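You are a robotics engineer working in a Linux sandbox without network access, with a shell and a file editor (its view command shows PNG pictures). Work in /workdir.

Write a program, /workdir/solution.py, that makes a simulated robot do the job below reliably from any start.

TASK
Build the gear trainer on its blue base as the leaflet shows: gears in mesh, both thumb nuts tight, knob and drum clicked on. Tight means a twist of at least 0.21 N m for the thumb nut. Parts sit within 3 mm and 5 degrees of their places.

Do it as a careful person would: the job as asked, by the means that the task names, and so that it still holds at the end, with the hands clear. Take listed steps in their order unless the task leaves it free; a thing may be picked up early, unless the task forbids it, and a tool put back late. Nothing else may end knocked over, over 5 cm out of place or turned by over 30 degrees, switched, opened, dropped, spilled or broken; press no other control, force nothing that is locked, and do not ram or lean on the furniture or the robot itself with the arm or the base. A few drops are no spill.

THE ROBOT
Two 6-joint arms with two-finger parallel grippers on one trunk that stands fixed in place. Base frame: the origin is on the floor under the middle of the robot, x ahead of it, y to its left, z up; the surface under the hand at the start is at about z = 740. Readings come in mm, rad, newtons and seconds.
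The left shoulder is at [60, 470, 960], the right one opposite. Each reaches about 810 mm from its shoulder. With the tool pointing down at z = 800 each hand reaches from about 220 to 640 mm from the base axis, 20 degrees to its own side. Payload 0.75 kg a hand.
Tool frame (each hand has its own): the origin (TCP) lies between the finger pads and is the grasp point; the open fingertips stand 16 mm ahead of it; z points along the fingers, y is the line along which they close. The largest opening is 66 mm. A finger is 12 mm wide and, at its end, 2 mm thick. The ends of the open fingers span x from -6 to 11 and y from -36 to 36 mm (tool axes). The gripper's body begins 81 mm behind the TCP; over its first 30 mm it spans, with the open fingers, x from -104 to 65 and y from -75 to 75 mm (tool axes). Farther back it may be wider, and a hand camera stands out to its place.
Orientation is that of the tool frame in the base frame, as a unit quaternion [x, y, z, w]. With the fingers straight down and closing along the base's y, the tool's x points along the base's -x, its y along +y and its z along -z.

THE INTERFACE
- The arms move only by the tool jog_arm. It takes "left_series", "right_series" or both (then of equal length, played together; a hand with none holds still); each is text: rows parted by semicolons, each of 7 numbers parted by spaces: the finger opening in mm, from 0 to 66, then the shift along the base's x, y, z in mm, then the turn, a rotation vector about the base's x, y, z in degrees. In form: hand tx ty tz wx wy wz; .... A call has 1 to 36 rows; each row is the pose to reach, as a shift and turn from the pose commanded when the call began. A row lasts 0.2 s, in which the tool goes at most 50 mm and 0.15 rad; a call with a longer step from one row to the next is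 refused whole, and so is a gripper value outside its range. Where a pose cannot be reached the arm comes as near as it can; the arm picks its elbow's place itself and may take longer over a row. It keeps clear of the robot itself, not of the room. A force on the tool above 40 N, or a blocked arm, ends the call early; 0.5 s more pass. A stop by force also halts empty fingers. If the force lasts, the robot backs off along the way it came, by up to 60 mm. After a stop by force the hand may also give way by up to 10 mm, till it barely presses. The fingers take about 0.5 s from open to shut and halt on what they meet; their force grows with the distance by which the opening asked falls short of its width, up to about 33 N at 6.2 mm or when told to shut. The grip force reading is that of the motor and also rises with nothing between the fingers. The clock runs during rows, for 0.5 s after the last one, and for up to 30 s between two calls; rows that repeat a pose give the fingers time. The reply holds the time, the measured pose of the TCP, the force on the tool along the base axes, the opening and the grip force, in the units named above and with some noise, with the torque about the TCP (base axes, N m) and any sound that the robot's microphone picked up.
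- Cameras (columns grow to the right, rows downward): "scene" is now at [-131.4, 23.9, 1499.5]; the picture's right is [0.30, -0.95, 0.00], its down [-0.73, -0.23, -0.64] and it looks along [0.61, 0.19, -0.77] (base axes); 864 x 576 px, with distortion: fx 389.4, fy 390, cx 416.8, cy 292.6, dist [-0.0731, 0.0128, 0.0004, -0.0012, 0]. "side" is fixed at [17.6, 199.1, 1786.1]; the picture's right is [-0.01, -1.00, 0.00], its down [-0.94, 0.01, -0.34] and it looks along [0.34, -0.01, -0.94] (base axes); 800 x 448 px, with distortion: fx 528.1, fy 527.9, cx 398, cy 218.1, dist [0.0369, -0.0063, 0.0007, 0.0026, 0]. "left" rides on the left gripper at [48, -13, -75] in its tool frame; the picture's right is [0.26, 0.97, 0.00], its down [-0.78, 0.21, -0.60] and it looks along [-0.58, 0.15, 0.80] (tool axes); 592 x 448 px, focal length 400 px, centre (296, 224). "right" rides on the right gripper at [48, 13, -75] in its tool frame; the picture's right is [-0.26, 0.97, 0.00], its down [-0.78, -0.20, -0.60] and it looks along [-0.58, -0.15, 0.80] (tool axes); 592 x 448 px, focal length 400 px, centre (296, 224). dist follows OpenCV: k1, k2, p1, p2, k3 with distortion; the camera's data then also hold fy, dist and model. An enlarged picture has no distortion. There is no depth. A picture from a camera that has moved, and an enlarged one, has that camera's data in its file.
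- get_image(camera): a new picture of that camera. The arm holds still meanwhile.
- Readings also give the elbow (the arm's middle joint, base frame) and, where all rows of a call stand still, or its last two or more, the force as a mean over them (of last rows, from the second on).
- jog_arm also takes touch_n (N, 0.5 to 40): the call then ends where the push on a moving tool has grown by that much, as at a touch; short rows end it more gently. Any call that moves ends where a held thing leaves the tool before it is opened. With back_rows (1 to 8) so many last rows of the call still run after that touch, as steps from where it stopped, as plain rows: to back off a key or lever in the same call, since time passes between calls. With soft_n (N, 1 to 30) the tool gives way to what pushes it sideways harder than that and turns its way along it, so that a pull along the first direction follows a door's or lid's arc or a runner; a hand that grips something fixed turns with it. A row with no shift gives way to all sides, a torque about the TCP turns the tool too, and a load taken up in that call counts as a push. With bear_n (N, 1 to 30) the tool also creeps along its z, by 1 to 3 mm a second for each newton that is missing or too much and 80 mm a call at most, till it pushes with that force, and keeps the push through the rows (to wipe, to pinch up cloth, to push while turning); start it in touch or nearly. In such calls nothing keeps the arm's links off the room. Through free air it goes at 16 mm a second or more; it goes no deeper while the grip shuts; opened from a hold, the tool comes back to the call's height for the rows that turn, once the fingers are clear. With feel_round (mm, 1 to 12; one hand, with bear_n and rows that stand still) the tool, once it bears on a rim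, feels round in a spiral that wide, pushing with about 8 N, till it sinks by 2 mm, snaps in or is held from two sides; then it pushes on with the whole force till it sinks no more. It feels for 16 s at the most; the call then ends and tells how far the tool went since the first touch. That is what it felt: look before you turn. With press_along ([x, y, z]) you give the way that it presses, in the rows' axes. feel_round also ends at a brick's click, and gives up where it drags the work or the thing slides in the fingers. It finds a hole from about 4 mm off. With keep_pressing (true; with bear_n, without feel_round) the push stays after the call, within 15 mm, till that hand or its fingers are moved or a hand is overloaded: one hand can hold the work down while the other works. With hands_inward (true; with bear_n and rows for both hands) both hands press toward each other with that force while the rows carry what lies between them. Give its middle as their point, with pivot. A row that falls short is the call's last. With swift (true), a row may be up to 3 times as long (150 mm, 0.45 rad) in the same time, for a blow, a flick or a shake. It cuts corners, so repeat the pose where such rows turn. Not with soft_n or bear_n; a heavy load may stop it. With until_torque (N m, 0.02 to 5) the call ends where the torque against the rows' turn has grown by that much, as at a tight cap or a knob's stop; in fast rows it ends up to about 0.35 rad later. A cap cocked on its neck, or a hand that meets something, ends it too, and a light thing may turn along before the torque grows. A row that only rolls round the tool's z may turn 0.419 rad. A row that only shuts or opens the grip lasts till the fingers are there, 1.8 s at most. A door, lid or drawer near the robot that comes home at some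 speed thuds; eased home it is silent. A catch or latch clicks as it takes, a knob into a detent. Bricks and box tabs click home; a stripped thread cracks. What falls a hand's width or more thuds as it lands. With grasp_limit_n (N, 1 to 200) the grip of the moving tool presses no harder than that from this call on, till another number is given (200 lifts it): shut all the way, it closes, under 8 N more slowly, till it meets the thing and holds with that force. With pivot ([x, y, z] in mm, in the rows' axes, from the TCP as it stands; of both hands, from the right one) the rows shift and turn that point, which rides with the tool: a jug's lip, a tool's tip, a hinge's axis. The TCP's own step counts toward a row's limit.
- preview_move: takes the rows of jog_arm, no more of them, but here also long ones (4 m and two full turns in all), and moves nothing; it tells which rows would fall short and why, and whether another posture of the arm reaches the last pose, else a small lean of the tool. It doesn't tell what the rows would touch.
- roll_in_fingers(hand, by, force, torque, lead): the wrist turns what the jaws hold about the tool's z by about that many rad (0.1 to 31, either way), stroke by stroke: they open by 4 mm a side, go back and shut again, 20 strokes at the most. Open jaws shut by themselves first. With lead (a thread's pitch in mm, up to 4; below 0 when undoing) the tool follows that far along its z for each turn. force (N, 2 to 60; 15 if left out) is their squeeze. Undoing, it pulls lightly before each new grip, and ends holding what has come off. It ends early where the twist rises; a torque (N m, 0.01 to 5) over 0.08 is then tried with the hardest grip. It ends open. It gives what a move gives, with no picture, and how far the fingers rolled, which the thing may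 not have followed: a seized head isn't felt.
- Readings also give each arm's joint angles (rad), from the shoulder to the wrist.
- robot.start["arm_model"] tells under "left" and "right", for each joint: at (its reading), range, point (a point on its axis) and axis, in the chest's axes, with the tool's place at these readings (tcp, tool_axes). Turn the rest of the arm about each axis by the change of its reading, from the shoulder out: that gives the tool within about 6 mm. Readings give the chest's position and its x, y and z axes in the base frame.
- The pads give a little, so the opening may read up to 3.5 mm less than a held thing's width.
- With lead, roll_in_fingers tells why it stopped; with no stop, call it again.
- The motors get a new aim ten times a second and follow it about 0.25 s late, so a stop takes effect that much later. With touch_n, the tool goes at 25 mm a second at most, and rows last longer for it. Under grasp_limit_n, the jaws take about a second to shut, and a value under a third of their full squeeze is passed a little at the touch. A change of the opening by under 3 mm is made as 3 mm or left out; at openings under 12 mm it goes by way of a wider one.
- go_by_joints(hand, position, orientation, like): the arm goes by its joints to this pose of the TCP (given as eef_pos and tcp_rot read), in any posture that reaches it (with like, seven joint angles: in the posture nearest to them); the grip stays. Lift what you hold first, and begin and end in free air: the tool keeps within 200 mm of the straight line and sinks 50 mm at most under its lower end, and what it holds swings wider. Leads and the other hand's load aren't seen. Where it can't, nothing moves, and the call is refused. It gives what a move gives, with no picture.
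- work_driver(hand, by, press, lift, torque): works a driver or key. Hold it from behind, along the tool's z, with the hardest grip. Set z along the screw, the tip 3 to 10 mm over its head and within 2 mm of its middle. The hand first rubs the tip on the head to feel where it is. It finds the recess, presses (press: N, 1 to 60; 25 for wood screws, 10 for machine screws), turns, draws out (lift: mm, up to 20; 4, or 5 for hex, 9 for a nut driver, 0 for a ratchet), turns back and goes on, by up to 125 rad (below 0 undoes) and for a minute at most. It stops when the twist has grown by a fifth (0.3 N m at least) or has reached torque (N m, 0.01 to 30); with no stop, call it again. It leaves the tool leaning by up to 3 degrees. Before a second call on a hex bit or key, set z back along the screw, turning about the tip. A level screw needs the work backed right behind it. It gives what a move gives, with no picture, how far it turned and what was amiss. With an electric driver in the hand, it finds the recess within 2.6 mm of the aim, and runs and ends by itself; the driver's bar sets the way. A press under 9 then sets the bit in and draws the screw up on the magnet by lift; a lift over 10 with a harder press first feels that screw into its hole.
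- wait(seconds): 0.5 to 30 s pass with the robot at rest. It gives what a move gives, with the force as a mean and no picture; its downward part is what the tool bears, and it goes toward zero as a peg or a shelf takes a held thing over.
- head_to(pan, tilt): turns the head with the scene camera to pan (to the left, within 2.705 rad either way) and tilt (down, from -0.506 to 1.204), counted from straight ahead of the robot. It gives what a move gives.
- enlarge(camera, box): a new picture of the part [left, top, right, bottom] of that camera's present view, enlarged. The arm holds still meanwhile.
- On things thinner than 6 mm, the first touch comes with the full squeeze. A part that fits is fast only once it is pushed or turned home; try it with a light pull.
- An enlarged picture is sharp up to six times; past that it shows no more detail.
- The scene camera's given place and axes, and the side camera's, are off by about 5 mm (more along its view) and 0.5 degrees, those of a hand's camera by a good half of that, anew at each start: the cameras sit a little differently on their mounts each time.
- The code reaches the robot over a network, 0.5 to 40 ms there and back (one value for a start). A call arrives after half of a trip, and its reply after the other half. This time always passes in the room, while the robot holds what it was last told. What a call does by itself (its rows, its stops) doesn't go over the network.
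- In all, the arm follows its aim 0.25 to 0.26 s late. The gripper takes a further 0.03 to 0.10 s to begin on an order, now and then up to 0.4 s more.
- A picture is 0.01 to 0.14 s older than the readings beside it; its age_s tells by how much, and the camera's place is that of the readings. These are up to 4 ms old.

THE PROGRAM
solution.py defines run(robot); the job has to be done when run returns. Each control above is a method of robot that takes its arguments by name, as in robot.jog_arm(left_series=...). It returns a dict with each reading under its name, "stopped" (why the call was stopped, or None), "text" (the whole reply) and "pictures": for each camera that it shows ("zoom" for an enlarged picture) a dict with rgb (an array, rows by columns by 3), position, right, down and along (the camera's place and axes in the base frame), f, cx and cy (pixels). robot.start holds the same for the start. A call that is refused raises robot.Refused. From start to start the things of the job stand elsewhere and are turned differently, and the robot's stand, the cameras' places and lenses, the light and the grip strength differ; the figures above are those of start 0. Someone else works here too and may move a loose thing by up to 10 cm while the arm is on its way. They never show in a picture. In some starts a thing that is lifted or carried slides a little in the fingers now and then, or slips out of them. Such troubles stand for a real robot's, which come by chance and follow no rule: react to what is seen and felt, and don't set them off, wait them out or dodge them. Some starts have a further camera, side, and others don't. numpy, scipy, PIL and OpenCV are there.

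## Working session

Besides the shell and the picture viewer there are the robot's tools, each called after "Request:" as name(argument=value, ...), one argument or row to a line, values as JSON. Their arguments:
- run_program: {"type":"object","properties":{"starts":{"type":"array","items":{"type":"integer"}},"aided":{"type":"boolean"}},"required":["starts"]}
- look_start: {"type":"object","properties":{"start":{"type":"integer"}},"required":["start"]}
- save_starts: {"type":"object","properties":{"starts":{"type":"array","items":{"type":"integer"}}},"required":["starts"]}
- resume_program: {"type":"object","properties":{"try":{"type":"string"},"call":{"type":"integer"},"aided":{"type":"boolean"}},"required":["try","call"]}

Start 0 reads:
time: 0.0
left_eef_pos: [396.0, 392.3, 1030.2]
left_tcp_rot: [0.001, 1.0, 0.002, -0.007]
left_contact_force: [-0.4, 0.0, 1.1]
left_ft_torque: [0.01, 0.02, 0.01]
left_finger_gap: 66.1
left_gripper_force: 0.1
left_joint angles: [0.229, -0.033, 0.0, 1.71, 0.0, 1.48, 0.225]
left_elbow: [108.1, 458.7, 1262.0]
right_eef_pos: [351.1, -25.6, 984.9]
right_tcp_rot: [-0.002, 1.0, -0.006, -0.005]
right_contact_force: [0.9, 1.8, 1.0]
right_ft_torque: [-0.07, 0.03, 0.0]
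right_finger_gap: 66.1
right_gripper_force: 0.0
right_joint angles: [0.99, 0.686, 0.0, 0.785, 0.002, 1.688, 0.984]
right_elbow: [189.9, -272.8, 1155.1]
chest position: [-0.0, 0.1, 960.0]
chest axes: [[1.0, 0.0, 0.0], [0.0, 1.0, 0.0], [0.0, 0.0, 1.0]]
head pan, tilt: [0.307, 0.873]
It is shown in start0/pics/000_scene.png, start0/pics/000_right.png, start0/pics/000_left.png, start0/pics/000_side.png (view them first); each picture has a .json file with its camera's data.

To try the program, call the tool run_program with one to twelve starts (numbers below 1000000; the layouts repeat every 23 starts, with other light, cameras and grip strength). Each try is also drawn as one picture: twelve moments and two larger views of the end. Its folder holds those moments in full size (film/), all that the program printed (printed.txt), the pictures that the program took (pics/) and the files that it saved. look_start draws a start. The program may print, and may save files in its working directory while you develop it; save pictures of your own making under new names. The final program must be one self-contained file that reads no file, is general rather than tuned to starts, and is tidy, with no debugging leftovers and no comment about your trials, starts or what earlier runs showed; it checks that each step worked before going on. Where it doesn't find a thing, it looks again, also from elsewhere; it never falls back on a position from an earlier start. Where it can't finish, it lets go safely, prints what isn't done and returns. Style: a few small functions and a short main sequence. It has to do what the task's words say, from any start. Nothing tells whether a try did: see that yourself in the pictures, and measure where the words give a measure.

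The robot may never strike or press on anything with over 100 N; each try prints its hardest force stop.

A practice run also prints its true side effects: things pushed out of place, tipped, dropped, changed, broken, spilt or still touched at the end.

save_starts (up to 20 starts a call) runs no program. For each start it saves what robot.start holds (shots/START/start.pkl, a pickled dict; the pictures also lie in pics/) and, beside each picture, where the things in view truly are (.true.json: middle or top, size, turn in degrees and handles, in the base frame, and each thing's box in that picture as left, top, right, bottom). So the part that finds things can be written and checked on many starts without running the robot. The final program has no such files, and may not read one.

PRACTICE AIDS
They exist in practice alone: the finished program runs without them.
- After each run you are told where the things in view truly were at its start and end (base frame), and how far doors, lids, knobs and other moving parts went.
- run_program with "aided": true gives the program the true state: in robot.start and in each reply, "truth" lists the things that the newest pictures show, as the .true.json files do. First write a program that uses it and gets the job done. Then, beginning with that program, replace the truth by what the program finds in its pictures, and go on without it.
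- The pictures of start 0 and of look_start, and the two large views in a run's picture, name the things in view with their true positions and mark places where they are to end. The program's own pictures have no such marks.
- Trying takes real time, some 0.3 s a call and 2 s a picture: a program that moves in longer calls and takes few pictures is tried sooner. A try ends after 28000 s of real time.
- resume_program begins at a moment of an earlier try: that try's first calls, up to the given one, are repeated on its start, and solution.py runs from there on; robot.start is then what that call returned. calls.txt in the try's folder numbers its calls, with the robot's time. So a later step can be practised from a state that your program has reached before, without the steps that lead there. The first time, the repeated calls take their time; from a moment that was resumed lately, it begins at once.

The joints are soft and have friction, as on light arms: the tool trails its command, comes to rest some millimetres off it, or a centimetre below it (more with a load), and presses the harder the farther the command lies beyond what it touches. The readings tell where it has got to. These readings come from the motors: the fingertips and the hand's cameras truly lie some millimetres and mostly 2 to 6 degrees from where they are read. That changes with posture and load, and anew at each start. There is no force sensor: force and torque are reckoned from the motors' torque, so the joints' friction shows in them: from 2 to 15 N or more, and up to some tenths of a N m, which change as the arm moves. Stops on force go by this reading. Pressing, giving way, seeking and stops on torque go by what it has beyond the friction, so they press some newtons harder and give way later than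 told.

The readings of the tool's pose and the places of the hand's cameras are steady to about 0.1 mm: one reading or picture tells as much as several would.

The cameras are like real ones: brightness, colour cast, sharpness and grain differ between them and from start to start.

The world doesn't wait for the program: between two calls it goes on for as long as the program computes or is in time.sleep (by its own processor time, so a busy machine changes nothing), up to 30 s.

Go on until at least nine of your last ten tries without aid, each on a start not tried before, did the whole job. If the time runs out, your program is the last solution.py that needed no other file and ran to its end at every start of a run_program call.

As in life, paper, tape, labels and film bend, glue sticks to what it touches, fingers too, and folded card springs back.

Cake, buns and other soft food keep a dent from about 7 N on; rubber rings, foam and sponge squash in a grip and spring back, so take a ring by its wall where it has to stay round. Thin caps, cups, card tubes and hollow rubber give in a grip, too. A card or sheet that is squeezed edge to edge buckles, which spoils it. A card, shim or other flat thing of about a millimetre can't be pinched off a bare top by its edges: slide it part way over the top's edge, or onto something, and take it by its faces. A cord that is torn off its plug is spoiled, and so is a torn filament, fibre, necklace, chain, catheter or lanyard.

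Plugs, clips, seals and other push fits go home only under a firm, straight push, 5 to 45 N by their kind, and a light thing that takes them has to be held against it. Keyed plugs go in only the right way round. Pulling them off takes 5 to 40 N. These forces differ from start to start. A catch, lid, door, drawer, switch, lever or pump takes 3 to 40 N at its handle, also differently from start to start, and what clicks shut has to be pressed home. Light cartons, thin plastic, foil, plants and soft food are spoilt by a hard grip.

```bash
cd /workdir; ls -laR . | head -60; for f in start0/pics/*.json; do echo $f; cat $f; echo; done; nproc; free -g; python3 -c "import numpy, scipy, cv2, PIL; print(numpy.__version__, scipy.__version__, cv2.__version__, PIL.__version__)"; python3 --version
```

```text
.:
total 16
drwxr-xr-x  4 agent agent 4096 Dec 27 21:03 .
drwxr-xr-x 22 root  root  4096 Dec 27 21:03 ..
drwxr-xr-x  2 agent agent 4096 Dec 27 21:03 pics
drwxr-xr-x  3 agent agent 4096 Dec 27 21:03 start0

./pics:
total 8
drwxr-xr-x 2 agent agent 4096 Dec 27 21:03 .
drwxr-xr-x 4 agent agent 4096 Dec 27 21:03 ..

./start0:
total 12
drwxr-xr-x 3 agent agent 4096 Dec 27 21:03 .
drwxr-xr-x 4 agent agent 4096 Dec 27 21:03 ..
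drwxr-xr-x 2 agent agent 4096 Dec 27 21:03 pics

./start0/pics:
total 1780
drwxr-xr-x 2 agent agent   4096 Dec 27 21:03 .
drwxr-xr-x 3 agent agent   4096 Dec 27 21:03 ..
-rw-r--r-- 1 agent agent    195 Jan  1  1970 000_left.json
-rw-r--r-- 1 agent agent 373104 Jan  1  1970 000_left.png
-rw-r--r-- 1 agent agent    197 Jan  1  1970 000_right.json
-rw-r--r-- 1 agent agent 329846 Jan  1  1970 000_right.png
-rw-r--r-- 1 agent agent    272 Jan  1  1970 000_scene.json
-rw-r--r-- 1 agent agent 607438 Jan  1  1970 000_scene.png
-rw-r--r-- 1 agent agent    273 Jan  1  1970 000_side.json
-rw-r--r-- 1 agent agent 479128 Jan  1  1970 000_side.png
start0/pics/000_left.json
{"position": [348.2, 379.3, 1105.5], "right": [-0.2534, 0.9673, 0.0079], "down": [0.7844, 0.2006, 0.5869], "along": [0.5661, 0.155, -0.8096], "f": 400.0, "cx": 296.0, "cy": 224.0, "age_s": 0.036}
start0/pics/000_right.json
{"position": [303.4, -12.6, 1059.5], "right": [0.2534, 0.9673, -0.0143], "down": [0.7823, -0.1961, 0.5913], "along": [0.5691, -0.161, -0.8064], "f": 400.0, "cx": 296.0, "cy": 224.0, "age_s": 0.039}
start0/pics/000_scene.json
{"position": [-131.4, 23.9, 1499.5], "right": [0.3016, -0.9534, 0.0], "down": [-0.7302, -0.231, -0.643], "along": [0.613, 0.1939, -0.7659], "f": 389.4, "cx": 416.8, "cy": 292.6, "fy": 390.0, "dist": [-0.0731, 0.0128, 0.0004, -0.0012, 0], "model": "radial", "age_s": 0.017}
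start0/pics/000_side.json
{"position": [17.6, 199.1, 1786.1], "right": [-0.0146, -0.9999, 0.0], "down": [-0.9395, 0.0137, -0.3423], "along": [0.3422, -0.005, -0.9396], "f": 528.1, "cx": 398.0, "cy": 218.1, "fy": 527.9, "dist": [0.0369, -0.0063, 0.0007, 0.0026, 0], "model": "radial", "age_s": 0.074}
2
               total        used        free      shared  buff/cache   available
Mem:               3           0           3           0           0           3
Swap:              0           0           0
2.3.5 1.16.1 4.12.0 12.3.0
Python 3.13.15
```

View /workdir/start0/pics/000_scene.png

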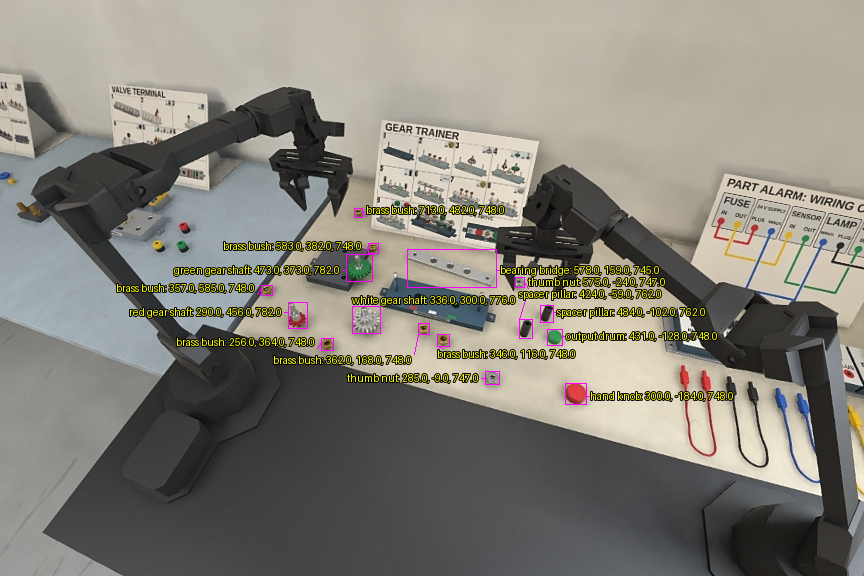

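View /workdir/start0/pics/000_right.png

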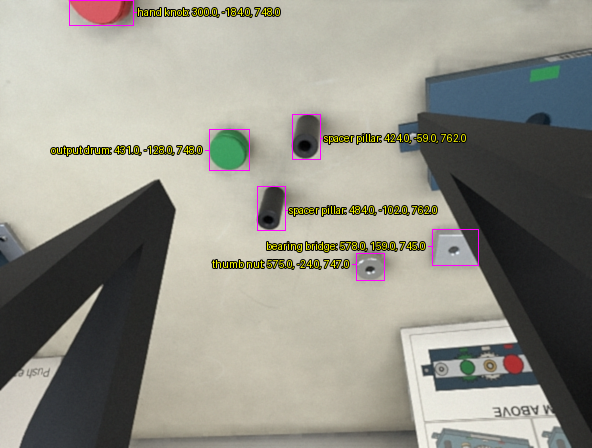

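View /workdir/start0/pics/000_left.png

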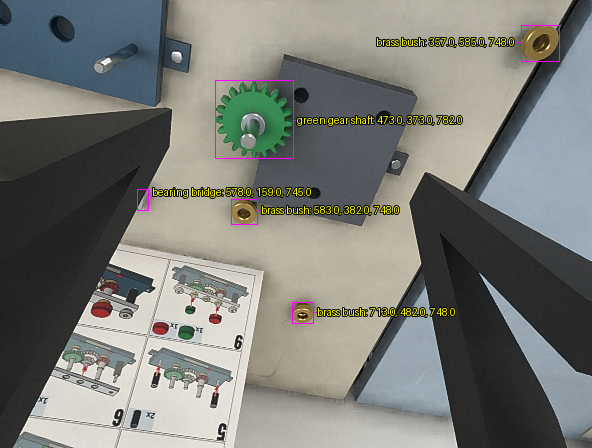

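View /workdir/start0/pics/000_side.png

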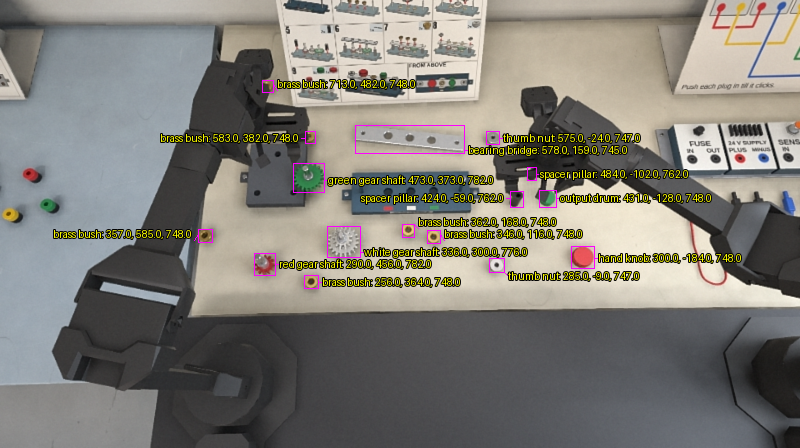

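Request:
save_starts(
  starts=[0,1,2,3,4,5,6,7,8,9,10,11],
)

```text
shots/0: start.pkl, pics/000_scene.true.json, pics/000_right.true.json, pics/000_left.true.json, pics/000_side.true.json
shots/1: start.pkl, pics/000_scene.true.json, pics/000_right.true.json, pics/000_left.true.json, pics/000_side.true.json
shots/2: start.pkl, pics/000_scene.true.json, pics/000_right.true.json, pics/000_left.true.json, pics/000_side.true.json
shots/3: start.pkl, pics/000_scene.true.json, pics/000_right.true.json, pics/000_left.true.json, pics/000_side.true.json
shots/4: start.pkl, pics/000_scene.true.json, pics/000_right.true.json, pics/000_left.true.json, pics/000_side.true.json
shots/5: start.pkl, pics/000_scene.true.json, pics/000_right.true.json, pics/000_left.true.json, pics/000_side.true.json
shots/6: start.pkl, pics/000_scene.true.json, pics/000_right.true.json, pics/000_left.true.json, pics/000_side.true.json
shots/7: start.pkl, pics/000_scene.true.json, pics/000_right.true.json, pics/000_left.true.json, pics/000_side.true.json
shots/8: start.pkl, pics/000_scene.true.json, pics/000_right.true.json, pics/000_left.true.json, pics/000_side.true.json
shots/9: start.pkl, pics/000_scene.true.json, pics/000_right.true.json, pics/000_left.true.json, pics/000_side.true.json
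shots/10: start.pkl, pics/000_scene.true.json, pics/000_right.true.json, pics/000_left.true.json, pics/000_side.true.json
shots/11: start.pkl, pics/000_scene.true.json, pics/000_right.true.json, pics/000_left.true.json, pics/000_side.true.json
```

```bash
cd /workdir; cat > solution.py <<'EOF'
import numpy as np
from PIL import Image
def run(robot):
    print({k:v for k,v in robot.start.items() if k not in ('pictures',)})
    r = robot.enlarge(camera="scene", box=[370,115,545,250])
    print(r['text'])
    print({k:(v if k!='rgb' else v.shape) for k,v in r['pictures']['zoom'].items()})
    for b in ([375,135,460,195],[455,140,540,200],[372,165,457,225],[450,175,535,235],[372,195,457,250],[450,200,535,255],[380,265,500,340],[295,240,385,300]):
        r = robot.enlarge(camera="scene", box=b)
EOF
```

```text
(no output)
```

Request:
run_program(
  starts=[0],
  aided=true,
)

```text
start 0: the program ran to its end; ended at 0 s after 9 calls; force stops 0; side effects: none; picture: runs/002_start0/film.png
truly, at the start (base frame, mm): brass bush middle [346.0, 116.0, 748.0], turned -64.0 degrees; brass bush middle [357.0, 585.0, 748.0], turned 105.0 degrees; brass bush middle [256.0, 364.0, 748.0], turned -83.0 degrees; brass bush middle [583.0, 382.0, 748.0], turned 131.0 degrees; brass bush middle [362.0, 168.0, 748.0], turned 103.0 degrees; brass bush middle [713.0, 482.0, 748.0], turned -30.0 degrees; red gear shaft middle [290.0, 456.0, 782.0], turned -151.0 degrees; white gear shaft middle [336.0, 300.0, 776.0], turned 109.0 degrees; green gear shaft middle [473.0, 373.0, 782.0], turned -105.0 degrees; bearing bridge middle [578.0, 159.0, 745.0], turned -98.0 degrees; spacer pillar middle [484.0, -102.0, 762.0], turned -17.0 degrees; spacer pillar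 middle [424.0, -59.0, 762.0], turned 155.0 degrees; thumb nut middle [285.0, -9.0, 747.0], turned -87.0 degrees; thumb nut middle [575.0, -24.0, 747.0], turned -147.0 degrees; hand knob middle [300.0, -184.0, 748.0], turned 111.0 degrees; output drum middle [431.0, -128.0, 748.0], turned 168.0 degrees
truly, at the end (base frame, mm): brass bush middle [346.0, 116.0, 748.0], turned -64.0 degrees; brass bush middle [357.0, 585.0, 748.0], turned 105.0 degrees; brass bush middle [256.0, 364.0, 748.0], turned -83.0 degrees; brass bush middle [583.0, 382.0, 748.0], turned 131.0 degrees; brass bush middle [362.0, 168.0, 748.0], turned 103.0 degrees; brass bush middle [713.0, 482.0, 748.0], turned -30.0 degrees; red gear shaft middle [290.0, 456.0, 782.0], turned -151.0 degrees; white gear shaft middle [336.0, 300.0, 776.0], turned 109.0 degrees; green gear shaft middle [473.0, 373.0, 782.0], turned -105.0 degrees; bearing bridge middle [578.0, 159.0, 745.0], turned -98.0 degrees; spacer pillar middle [484.0, -102.0, 762.0], turned -17.0 degrees; spacer pillar middle [424.0, -59.0, 762.0], turned 155.0 degrees; thumb nut middle [285.0, -9.0, 747.0], turned -87.0 degrees; thumb nut middle [575.0, -24.0, 747.0], turned -147.0 degrees; hand knob middle [300.0, -184.0, 748.0], turned 111.0 degrees; output drum middle [431.0, -128.0, 748.0], turned 168.0 degrees
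', 'centre': [424.0, -59.0, 762.0], 'size': [20.0, 20.0, 43.0], 'yaw': 155.0, 'tilt': 0, 'foot_top_z': [740.0, 783.0]}, {'name': 'thumb nut', 'centre': [285.0, -9.0, 747.0], 'size': [28.0, 28.0, 14.0], 'yaw': -87.0, 'tilt': 0, 'foot_top_z': [740.0, 754.0]}, {'name': 'thumb nut', 'centre': [575.0, -24.0, 747.0], 'size': [28.0, 28.0, 14.0], 'yaw': -147.0, 'tilt': 0, 'foot_top_z': [740.0, 754.0]}, {'name': 'hand knob', 'centre': [300.0, -184.0, 748.0], 'size': [42.0, 42.0, 17.0], 'yaw': 111.0, 'tilt': 0, 'foot_top_z': [740.0, 757.0]}, {'name': 'output drum', 'centre': [431.0, -128.0, 748.0], 'size': [32.0, 32.0, 17.0], 'yaw': 168.0, 'tilt': 0, 'foot_top_z': [740.0, 757.0]}], 'arm_model': {'left': {'at': [0.22777, -0.03334, 0.0, 1.71077, -0.0007, 1.47917, 0.22567], 'range': [[-3.05433, 3.05433], [-1.81514, 1.22173], [0.0, 0.0], [0.03491, 3.10669], [-3.05433, 3.05433], [-1.8326, 2.19911], [-3.05433, 3.05433]], 'point': [[60.0, 470.0, -48.0], [60.0, 470.0, 0.0], [60.0, 470.0, 0.0], [108.3, 458.8, 301.8], [302.0, 413.9, 280.5], [398.8, 391.4, 269.9], [397.3, 391.9, 165.1]], 'axis': [[0.0, 0.0, -1.0], [0.2259, 0.9742, 0.0], [0.0, 0.0, 0.0], [0.2259, 0.9742, 0.0], [-0.9686, 0.2246, 0.1065], [0.2259, 0.9741, 0.0007], [0.0146, -0.0041, 0.9999]], 'slides': [False, False, False, False, False, False, False], 'tcp': [396.0, 392.2, 70.1], 'tool_axes': [[-0.9999, 0.0014, 0.0138], [0.0014, 1.0, 0.0041], [-0.0138, 0.0041, -0.9999]]}, 'right': {'at': [0.98978, 0.68557, 0.0, 0.7854, 0.00227, 1.68773, 0.98489], 'range': [[-3.05433, 3.05433], [-1.81514, 1.22173], [0.0, 0.0], [0.03491, 3.10669], [-3.05433, 3.05433], [-1.8326, 2.19911], [-3.05433, 3.05433]], 'point': [[60.0, -470.0, -48.1], [60.0, -470.0, 0.0], [60.0, -470.0, 0.0], [189.6, -272.7, 194.5], [298.8, -106.4, 214.5], [353.4, -23.2, 224.5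], [352.2, -24.6, 119.8]], 'axis': [[0.0, 0.0, 1.0], [-0.8359, 0.5489, 0.0], [0.0, 0.0, 0.0], [-0.8359, 0.5489, 0.0], [0.5462, 0.8317, 0.0998], [-0.836, 0.5487, 0.0023], [-0.0112, -0.0129, -0.9999]], 'slides': [False, False, False, False, False, False, False], 'tcp': [351.2, -25.8, 24.8], 'tool_axes': [[-0.9999, -0.0042, 0.0105], [-0.0043, 0.9999, -0.0129], [-0.0104, -0.0129, -0.9999]]}}}
4.14 times; it has an f, cx and cy of its own
{'position': array([-131.4,   23.9, 1499.5]), 'right': array([ 0.3016, -0.9534,  0.    ]), 'down': array([-0.7302, -0.231 , -0.643 ]), 'along': array([ 0.613 ,  0.1939, -0.7659]), 'f': 1611.5, 'cx': 257.9, 'cy': 752.2, 'age_s': 0.044, 'rgb': (576, 864, 3)}
```

```bash
cd /workdir; ls -R runs/002_start0 | head -60; cat runs/002_start0/calls.txt; cat shots/0/pics/000_scene.true.json; echo; head -c 2500 runs/002_start0/printed.txt
```

```text
runs/002_start0:
calls.txt
film
film.png
pics
printed.txt
solution.py

runs/002_start0/film:
00_0s.png
01_0s.png
02_0s.png
03_0s.png
04_0s.png
05_0s.png
06_0s.png
07_0s.png
08_0s.png
09_0s.png
10_0s.png
11_0s.png

runs/002_start0/pics:
000_left.json
000_left.png
000_right.json
000_right.png
000_scene.json
000_scene.png
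000_side.json
000_side.png
001_zoom.json
001_zoom.png
002_zoom.json
002_zoom.png
003_zoom.json
003_zoom.png
004_zoom.json
004_zoom.png
005_zoom.json
005_zoom.png
006_zoom.json
006_zoom.png
007_zoom.json
007_zoom.png
008_zoom.json
008_zoom.png
009_zoom.json
009_zoom.png
1 0.1 s enlarge
2 0.1 s enlarge
3 0.1 s enlarge
4 0.1 s enlarge
5 0.1 s enlarge
6 0.2 s enlarge
7 0.2 s enlarge
8 0.2 s enlarge
9 0.2 s enlarge
{"time_s": 0.0, "things": [{"name": "brass bush", "centre": [346.0, 116.0, 748.0], "size": [26.0, 26.0, 17.0], "yaw": -64.0, "tilt": 0, "foot_top_z": [740.0, 757.0], "box": [437, 334, 449, 346]}, {"name": "brass bush", "centre": [357.0, 585.0, 748.0], "size": [26.0, 26.0, 17.0], "yaw": 105.0, "tilt": 0, "foot_top_z": [740.0, 757.0], "box": [261, 285, 272, 295]}, {"name": "brass bush", "centre": [256.0, 364.0, 748.0], "size": [26.0, 26.0, 17.0], "yaw": -83.0, "tilt": 0, "foot_top_z": [740.0, 757.0], "box": [321, 338, 333, 350]}, {"name": "brass bush", "centre": [583.0, 382.0, 748.0], "size": [26.0, 26.0, 17.0], "yaw": 131.0, "tilt": 0, "foot_top_z": [740.0, 757.0], "box": [368, 243, 378, 253]}, {"name": "brass bush", "centre": [362.0, 168.0, 748.0], "size": [26.0, 26.0, 17.0], "yaw": 103.0, "tilt": 0, "foot_top_z": [740.0, 757.0], "box": [418, 323, 429, 334]}, {"name": "brass bush", "centre": [713.0, 482.0, 748.0], "size": [26.0, 26.0, 17.0], "yaw": -30.0, "tilt": 0, "foot_top_z": [740.0, 757.0], "box": [354, 208, 362, 217]}, {"name": "red gear shaft", "centre": [290.0, 456.0, 782.0], "size": [41.0, 41.0, 85.0], "yaw": -151.0, "tilt": 0, "foot_top_z": [740.0, 825.0], "box": [288, 302, 307, 328]}, {"name": "white gear shaft", "centre": [336.0, 300.0, 776.0], "size": [65.0, 65.0, 72.0], "yaw": 109.0, "tilt": 0, "foot_top_z": [740.0, 812.0], "box": [352, 306, 380, 333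]}, {"name": "green gear shaft", "centre": [473.0, 373.0, 782.0], "size": [65.0, 65.0, 85.0], "yaw": -105.0, "tilt": 0, "foot_top_z": [740.0, 825.0], "box": [346, 254, 372, 281]}, {"name": "bearing bridge", "centre": [578.0, 159.0, 745.0], "size": [240.0, 36.0, 10.0], "yaw": -98.0, "tilt": 0, "foot_top_z": [740.0, 750.0], "box": [407, 249, 496, 287]}, {"name": "spacer pillar", "centre": [484.0, -102.0, 762.0], "size": [20.0, 20.0, 43.0], "yaw": -17.0, "tilt": 0, "foot_top_z": [740.0, 783.0], "box": [540, 305, 553, 322]}, {"name": "spacer pillar", "centre": [424.0, -59.0, 762.0], "size": [20.0, 20.0, 43.0], "yaw": 155.0, "tilt": 0, "foot_top_z": [740.0, 783.0], "box": [519, 319, 532, 338]}, {"name": "thumb nut", "centre": [285.0, -9.0, 747.0], "size": [28.0, 28.0, 14.0], "yaw": -87.0, "tilt": 0, "foot_top_z": [740.0, 754.0], "box": [485, 371, 499, 384]}, {"name": "thumb nut", "centre": [575.0, -24.0, 747.0], "size": [28.0, 28.0, 14.0], "yaw": -147.0, "tilt": 0, "foot_top_z": [740.0, 754.0], "box": [515, 277, 524, 287]}, {"name": "hand knob", "centre": [300.0, -184.0, 748.0], "size": [42.0, 42.0, 17.0], "yaw": 111.0, "tilt": 0, "foot_top_z": [740.0, 757.0], "box": [565, 383, 586, 404]}, {"name": "output drum", "centre": [431.0, -128.0, 748.0], "size": [32.0, 32.0, 17.0], "yaw": 168.0, "tilt": 0, "foot_top_z": [740.0, 757.0], "box": [547, 329, 562, 345]}]}
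{'stopped': None, 'text': 'time: 0.0\nleft_eef_pos: [396.0, 392.3, 1030.2]\nleft_tcp_rot: [0.001, 1.0, 0.002, -0.007]\nleft_contact_force: [-0.4, 0.0, 1.1]\nleft_ft_torque: [0.01, 0.02, 0.01]\nleft_finger_gap: 66.1\nleft_gripper_force: 0.1\nleft_joint angles: [0.229, -0.033, 0.0, 1.71, 0.0, 1.48, 0.225]\nleft_elbow: [108.1, 458.7, 1262.0]\nright_eef_pos: [351.1, -25.6, 984.9]\nright_tcp_rot: [-0.002, 1.0, -0.006, -0.005]\nright_contact_force: [0.9, 1.8, 1.0]\nright_ft_torque: [-0.07, 0.03, 0.0]\nright_finger_gap: 66.1\nright_gripper_force: 0.0\nright_joint angles: [0.99, 0.686, 0.0, 0.785, 0.002, 1.688, 0.984]\nright_elbow: [189.9, -272.8, 1155.1]\nchest position: [-0.0, 0.1, 960.0]\nchest axes: [[1.0, 0.0, 0.0], [0.0, 1.0, 0.0], [0.0, 0.0, 1.0]]\nhead pan, tilt: [0.307, 0.873]', 'time': 0.0, 'left_eef_pos': [396.0, 392.3, 1030.2], 'left_tcp_rot': [0.001, 1.0, 0.002, -0.007], 'left_contact_force': [-0.4, 0.0, 1.1], 'left_ft_torque': [0.01, 0.02, 0.01], 'left_finger_gap': 66.1, 'left_gripper_force': 0.1, 'left_joint angles': [0.229, -0.033, 0.0, 1.71, 0.0, 1.48, 0.225], 'left_elbow': [108.1, 458.7, 1262.0], 'right_eef_pos': [351.1, -25.6, 984.9], 'right_tcp_rot': [-0.002, 1.0, -0.006, -0.005], 'right_contact_force': [0.9, 1.8, 1.0], 'right_ft_torque': [-0.07, 0.03, 0.0], 'right_finger_gap': 66.1, 'right_gripper_force': 0.0, 'right_joint angles': [0.99, 0.686, 0.0, 0.785, 0.002, 1.688, 0.984], 'right_elbow': [189.9, -272.8, 1155.1], 'chest position': [-0.0, 0.1, 960.0], 'chest axes': [[1.0, 0.0, 0.0], [0.0, 1.0, 0.0], [0.0, 0.0, 1.0]], 'head pan, tilt': [0.307, 0.873], 'truth': [{'name': 'brass bush', 'centre': [346.0, 116.0, 748.0], 'size': [26.0, 26.0, 17.0], 'yaw': -64.0, 'tilt': 0, 'foot_top_z': [740.0, 757.0]}, {'name': 'brass bush', 'centre': [357.0, 585.0, 748.0], 'size':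 [26.0, 26.0, 17.0], 'yaw': 105.0, 'tilt': 0, 'foot_top_z': [740.0, 757.0]}, {'name': 'brass bush', 'centre': [256.0, 364.0, 748.0], 'size': [26.0, 26.0, 17.0], 'yaw': -83.0, 'tilt': 0, 'foot_top_z': [740.0, 757.0]}, {'name': 'brass bush', 'centre': [583.0, 382.0, 748.0], 'size': [26.0, 26.0, 17.0], 'yaw': 131.0, 'tilt': 0, 'foot_top_z': [740.0, 757.0]}, {'name': 'brass bush', 'centre': [362.0, 168.0, 748.0], 'size': [26.0, 26.0, 17.0], 'yaw': 103.0, 'tilt': 0, 'foot_top_z': [740.0, 757.0]}, {'name': 'brass bush', 'centre': [713.0, 482.0, 748.0], 'size': [26.0, 26.0, 17.0], 'yaw': -30.0, 'tilt': 0, 'foot_top_z': [740.0, 757.0]}, {'name': 'red gear shaft', 'centre': [290.0, 456.0, 782.
```

View /workdir/runs/002_start0/pics/001_zoom.png

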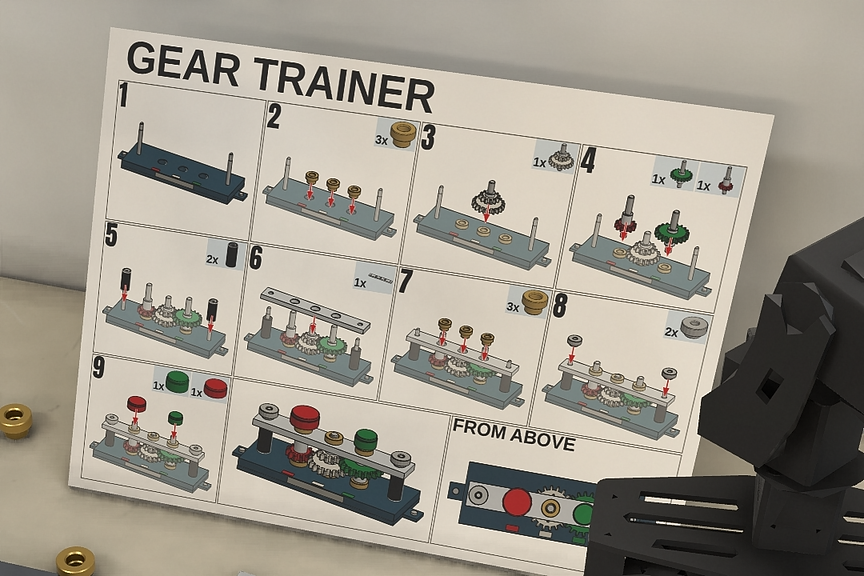

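View /workdir/runs/002_start0/pics/008_zoom.png

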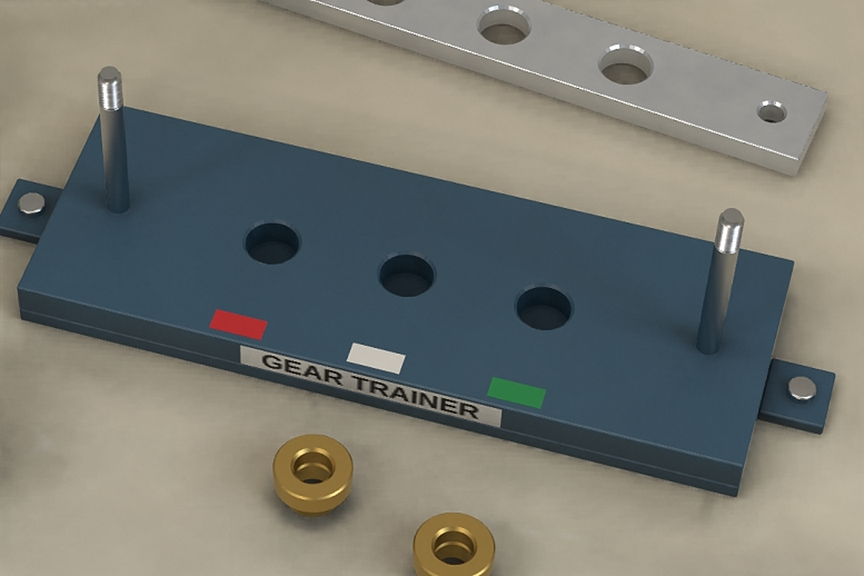

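View /workdir/runs/002_start0/pics/009_zoom.png

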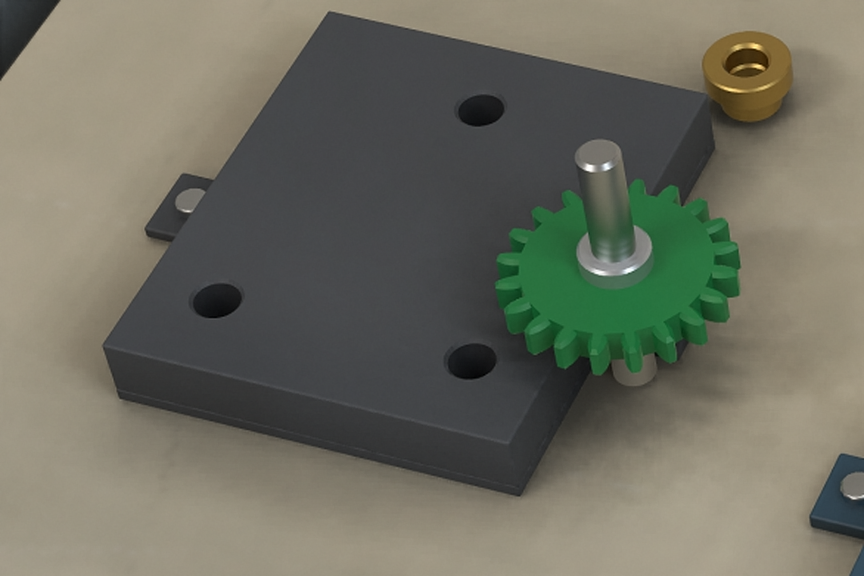

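View /workdir/runs/002_start0/film.png

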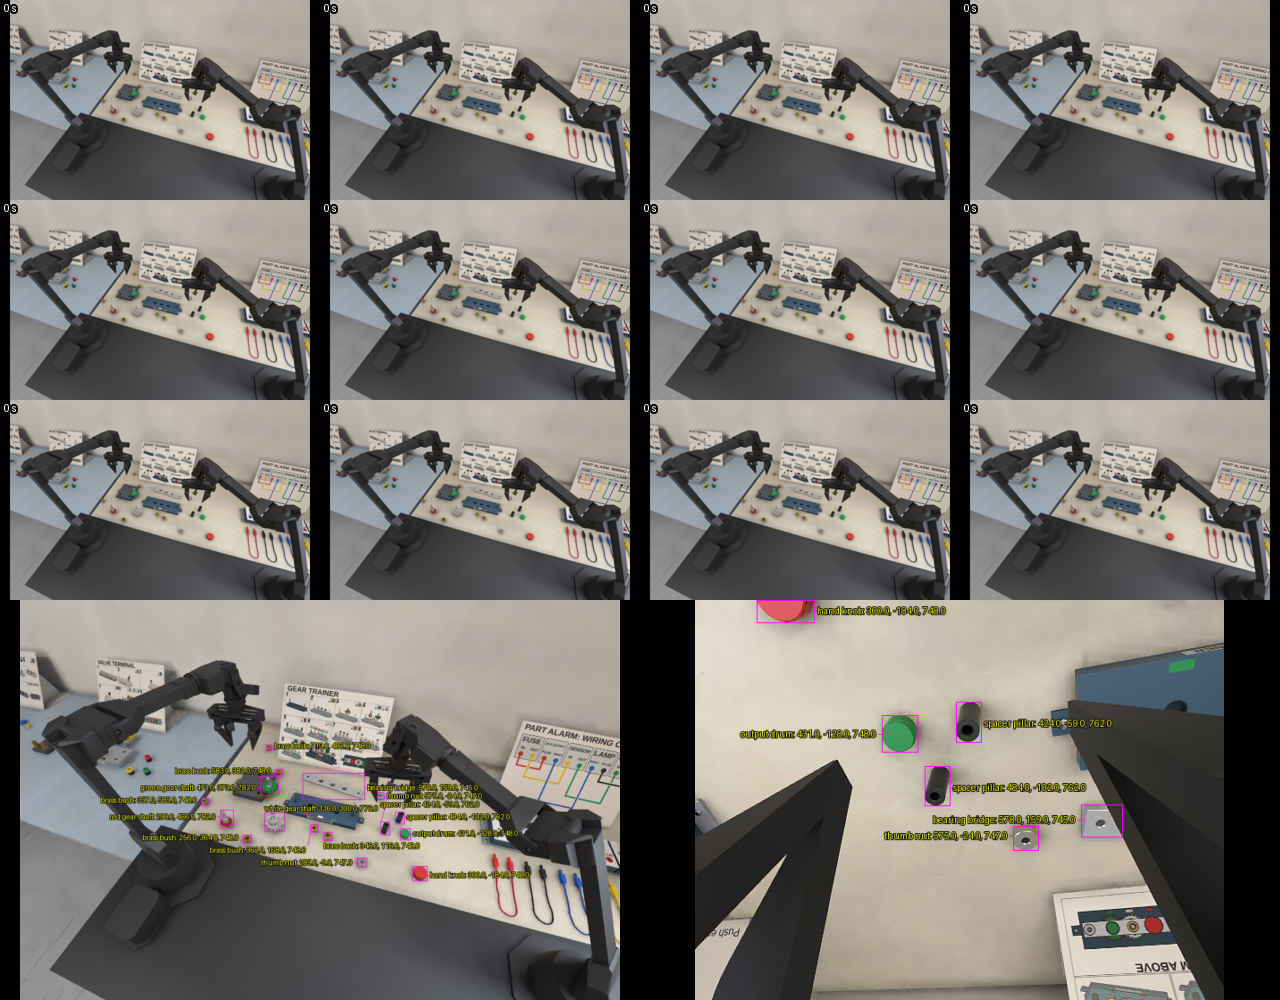

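```bash
cd /workdir; cat > /tmp/mont.py <<'EOF'
import sys, pickle, json, numpy as np
from PIL import Image
ims=[]
for s in range(12):
    d=pickle.load(open(f'shots/{s}/start.pkl','rb'))
    print(s, list(d['pictures']), d['left_eef_pos'], d['right_eef_pos'], d['head pan, tilt'], d['chest position'], d['chest axes'][0], d['pictures']['scene']['position'], d['pictures']['scene']['f'])
    ims.append(d['pictures']['scene']['rgb'])
for k in range(3):
    a=np.vstack([np.hstack(ims[4*k:4*k+2]),np.hstack(ims[4*k+2:4*k+4])])
    Image.fromarray(a).save(f'/tmp/m{k}.png')
for s in range(12):
    t={}
    import glob
    for f in glob.glob(f'shots/{s}/pics/*.true.json'):
        for th in json.load(open(f))['things']:
            t[(th['name'],tuple(th['centre']))]=th
    print(s,len(t))
    print('  ', '; '.join(f"{k[0]} {int(k[1][0])},{int(k[1][1])},{int(k[1][2])}" + (f" yaw{t[k]['yaw']}" if 'bridge' in k[0] else '') + (f" tilt{t[k]['tilt']}" if t[k]['tilt'] else '') for k in sorted(t)))
    print('   sizes', sorted(set((k[0],tuple(t[k]['size'])) for k in t)) if s<3 else '')
EOF
python3 /tmp/mont.py
```

```text
0 ['scene', 'right', 'left', 'side'] [396.0, 392.3, 1030.2] [351.1, -25.6, 984.9] [0.307, 0.873] [-0.0, 0.1, 960.0] [1.0, 0.0, 0.0] [-131.4   23.9 1499.5] 389.4
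1 ['scene', 'right', 'left', 'side'] [349.7, 227.9, 1083.6] [341.0, -87.3, 985.7] [0.225, 0.925] [0.0, 0.1, 960.1] [1.0, 0.0, 0.0] [-132.6   17.  1495.4] 494.9
2 ['scene', 'right', 'left', 'side'] [422.7, 299.7, 1035.1] [338.2, -100.3, 1030.2] [-0.028, 1.018] [0.0, -0.0, 960.0] [1.0, -0.0002, 0.0] [-136.6   -1.9 1488.5] 446.1
3 ['scene', 'right', 'left', 'side'] [337.5, 246.5, 1070.3] [343.0, -80.0, 986.0] [0.271, 0.962] [-0.1, 0.1, 960.1] [1.0, 0.0, 0.0] [-135.7   19.8 1492.6] 493.1
4 ['scene', 'right', 'left', 'side'] [344.7, 73.7, 985.1] [342.5, -238.7, 1100.1] [-0.024, 1.063] [0.0, -0.1, 960.0] [1.0, -0.0002, 0.0] [-139.6   -1.6 1485.5] 455.2
5 ['scene', 'right', 'left', 'side'] [321.4, 147.3, 1025.1] [344.2, -76.0, 1027.9] [0.141, 0.895] [0.1, -0.0, 960.0] [1.0, 0.0, 0.0] [-129.8   11.1 1497.6] 491.8
6 ['scene', 'right', 'left', 'side'] [373.0, 248.1, 1063.2] [286.1, -37.6, 1045.2] [0.202, 0.939] [0.1, -0.1, 959.9] [1.0, -0.0002, 0.0] [-133.1   15.2 1494.2] 489.7
7 ['scene', 'right', 'left', 'side'] [366.8, 198.4, 987.1] [312.6, -163.8, 1040.9] [0.068, 0.944] [0.0, 0.1, 960.0] [1.0, -0.0002, 0.0] [-132.     5.1 1493.9] 504.3
8 ['scene', 'right', 'left', 'side'] [358.0, 214.7, 1010.4] [342.5, -82.3, 1014.4] [0.257, 1.035] [-0.0, 0.0, 960.1] [1.0, 0.0, 0.0] [-140.    17.6 1487.3] 458.9
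9 ['scene', 'right', 'left', 'side'] [327.4, 131.8, 986.6] [379.4, -172.1, 986.0] [0.192, 1.028] [0.1, -0.2, 960.0] [1.0, -0.0002, 0.0] [-138.5   13.3 1487.8] 410.1
10 ['scene', 'right', 'left', 'side'] [350.2, 37.4, 1020.1] [350.3, -363.9, 1117.5] [-0.496, 1.087] [0.1, -0.1, 960.0] [1.0, 0.0, 0.0] [-149.3  -31.3 1483.8] 505.2
11 ['scene', 'right', 'left', 'side'] [349.4, 37.1, 985.4] [336.6, -336.8, 1069.5] [-0.262, 0.873] [-0.2, 0.2, 960.1] [1.0, -0.0002, 0.0] [-130.4  -20.5 1499.4] 459.4
0 16
   bearing bridge 578,159,745 yaw-98.0; brass bush 256,364,748; brass bush 346,116,748; brass bush 357,585,748; brass bush 362,168,748; brass bush 583,382,748; brass bush 713,482,748; green gear shaft 473,373,782; hand knob 300,-184,748; output drum 431,-128,748; red gear shaft 290,456,782; spacer pillar 424,-59,762; spacer pillar 484,-102,762; thumb nut 285,-9,747; thumb nut 575,-24,747; white gear shaft 336,300,776
   sizes [('bearing bridge', (240.0, 36.0, 10.0)), ('brass bush', (26.0, 26.0, 17.0)), ('green gear shaft', (65.0, 65.0, 85.0)), ('hand knob', (42.0, 42.0, 17.0)), ('output drum', (32.0, 32.0, 17.0)), ('red gear shaft', (41.0, 41.0, 85.0)), ('spacer pillar', (20.0, 20.0, 43.0)), ('thumb nut', (28.0, 28.0, 14.0)), ('white gear shaft', (65.0, 65.0, 72.0))]
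1 16
   bearing bridge 259,18,745 yaw98.0; brass bush 239,271,748; brass bush 283,417,748; brass bush 358,253,748; brass bush 401,433,748; brass bush 569,236,748; brass bush 604,365,748; green gear shaft 573,140,782; hand knob 436,-265,748; output drum 652,-110,748; red gear shaft 315,160,756 tilt104; spacer pillar 371,-353,762; spacer pillar 608,17,762; thumb nut 253,-292,747; thumb nut 539,34,747; white gear shaft 314,336,776
   sizes [('bearing bridge', (240.0, 36.0, 10.0)), ('brass bush', (26.0, 26.0, 17.0)), ('green gear shaft', (65.0, 65.0, 85.0)), ('hand knob', (42.0, 42.0, 17.0)), ('output drum', (32.0, 32.0, 17.0)), ('red gear shaft', (41.0, 41.0, 85.0)), ('spacer pillar', (20.0, 20.0, 43.0)), ('thumb nut', (28.0, 28.0, 14.0)), ('white gear shaft', (65.0, 65.0, 72.0))]
2 16
   bearing bridge 296,116,745 yaw-64.0; brass bush 257,416,748; brass bush 286,270,748; brass bush 358,-38,748; brass bush 416,200,748; brass bush 484,241,748; brass bush 540,44,748; green gear shaft 491,439,782; hand knob 297,-104,748; output drum 450,-242,748; red gear shaft 683,296,782; spacer pillar 506,-55,762; spacer pillar 556,-68,762; thumb nut 300,-265,747; thumb nut 463,-103,747; white gear shaft 585,180,776
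   sizes [('bearing bridge', (240.0, 36.0, 10.0)), ('brass bush', (26.0, 26.0, 17.0)), ('green gear shaft', (65.0, 65.0, 85.0)), ('hand knob', (42.0, 42.0, 17.0)), ('output drum', (32.0, 32.0, 17.0)), ('red gear shaft', (41.0, 41.0, 85.0)), ('spacer pillar', (20.0, 20.0, 43.0)), ('thumb nut', (28.0, 28.0, 14.0)), ('white gear shaft', (65.0, 65.0, 72.0))]
3 16
   bearing bridge 580,-72,745 yaw-87.0; brass bush 231,50,748; brass bush 271,302,748; brass bush 295,360,748; brass bush 305,433,748; brass bush 556,186,748; brass bush 617,256,748; green gear shaft 483,442,782; hand knob 349,-265,748; output drum 463,-203,748; red gear shaft 384,244,782; spacer pillar 505,-327,762; spacer pillar 546,-223,762; thumb nut 284,147,747; thumb nut 336,-142,747; white gear shaft 576,112,776
   sizes 
4 16
   bearing bridge 253,-9,745 yaw77.0; brass bush 261,256,748; brass bush 352,-98,748; brass bush 357,-13,748; brass bush 376,121,748; brass bush 528,-187,748; brass bush 535,-51,748; green gear shaft 446,234,770 tilt52; hand knob 595,-278,748; output drum 599,-194,748; red gear shaft 536,4,756 tilt104; spacer pillar 363,-168,762; spacer pillar 541,-533,762; thumb nut 359,-287,747; thumb nut 368,-347,747; white gear shaft 616,176,772 tilt36
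   sizes 
5 16
   bearing bridge 352,11,745 yaw-89.0; brass bush 314,235,748; brass bush 337,-157,748; brass bush 384,199,748; brass bush 440,222,748; brass bush 604,167,748; brass bush 650,405,748; green gear shaft 494,393,782; hand knob 592,-276,748; output drum 640,-148,748; red gear shaft 557,101,782; spacer pillar 407,-244,762; spacer pillar 438,-355,762; thumb nut 416,-111,747; thumb nut 486,-252,747; white gear shaft 434,32,776
   sizes 
6 16
   bearing bridge 341,-74,745 yaw80.0; brass bush 249,242,748; brass bush 261,-31,748; brass bush 271,107,748; brass bush 368,270,748; brass bush 506,229,748; brass bush 563,445,748; green gear shaft 586,198,782; hand knob 503,-222,748; output drum 480,-150,748; red gear shaft 374,392,782; spacer pillar 356,-249,762; spacer pillar 447,-214,762; thumb nut 555,-142,747; thumb nut 607,-212,747; white gear shaft 574,103,776
   sizes 
7 16
   bearing bridge 339,-22,745 yaw-121.0; brass bush 332,379,748; brass bush 335,289,748; brass bush 452,411,748; brass bush 474,187,748; brass bush 643,113,748; brass bush 710,336,748; green gear shaft 457,269,782; hand knob 623,-145,748; output drum 561,-321,748; red gear shaft 577,95,782; spacer pillar 408,-409,762; spacer pillar 633,21,762; thumb nut 421,-330,747; thumb nut 473,-315,747; white gear shaft 378,161,776
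   sizes 
8 16
   bearing bridge 345,33,745 yaw-94.0; brass bush 240,419,748; brass bush 250,59,748; brass bush 310,212,748; brass bush 322,283,748; brass bush 357,419,748; brass bush 609,163,748; green gear shaft 434,244,770 tilt52; hand knob 639,-167,748; output drum 657,-235,748; red gear shaft 524,220,782; spacer pillar 349,-266,762; spacer pillar 414,-158,762; thumb nut 545,58,747; thumb nut 619,-35,747; white gear shaft 605,344,772 tilt36
   sizes 
9 16
   bearing bridge 374,34,745 yaw80.0; brass bush 274,215,748; brass bush 299,110,748; brass bush 357,315,748; brass bush 369,-177,748; brass bush 389,255,748; brass bush 654,144,748; green gear shaft 349,395,782; hand knob 565,-191,748; output drum 326,-267,748; red gear shaft 492,222,765 tilt76; spacer pillar 301,-165,762; spacer pillar 628,-17,762; thumb nut 487,-331,747; thumb nut 582,-305,747; white gear shaft 547,388,776
   sizes 
10 16
   bearing bridge 306,-267,745 yaw-58.0; brass bush 236,168,748; brass bush 290,57,748; brass bush 343,4,748; brass bush 352,-82,748; brass bush 437,158,748; brass bush 588,-256,748; green gear shaft 384,-5,770 tilt52; hand knob 405,-590,748; output drum 313,-437,748; red gear shaft 561,-88,782; spacer pillar 428,-440,762; spacer pillar 470,-476,762; thumb nut 282,-618,747; thumb nut 563,-365,747; white gear shaft 654,44,776
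   sizes 
11 16
   bearing bridge 550,-451,745 yaw91.0; brass bush 315,206,748; brass bush 318,87,748; brass bush 358,-122,748; brass bush 393,187,748; brass bush 409,-70,748; brass bush 593,-39,748; green gear shaft 449,117,782; hand knob 393,-446,748; output drum 646,-203,748; red gear shaft 314,-244,782; spacer pillar 372,-251,762; spacer pillar 394,-194,762; thumb nut 608,-266,747; thumb nut 623,-377,747; white gear shaft 653,128,772 tilt36
   sizes 
```

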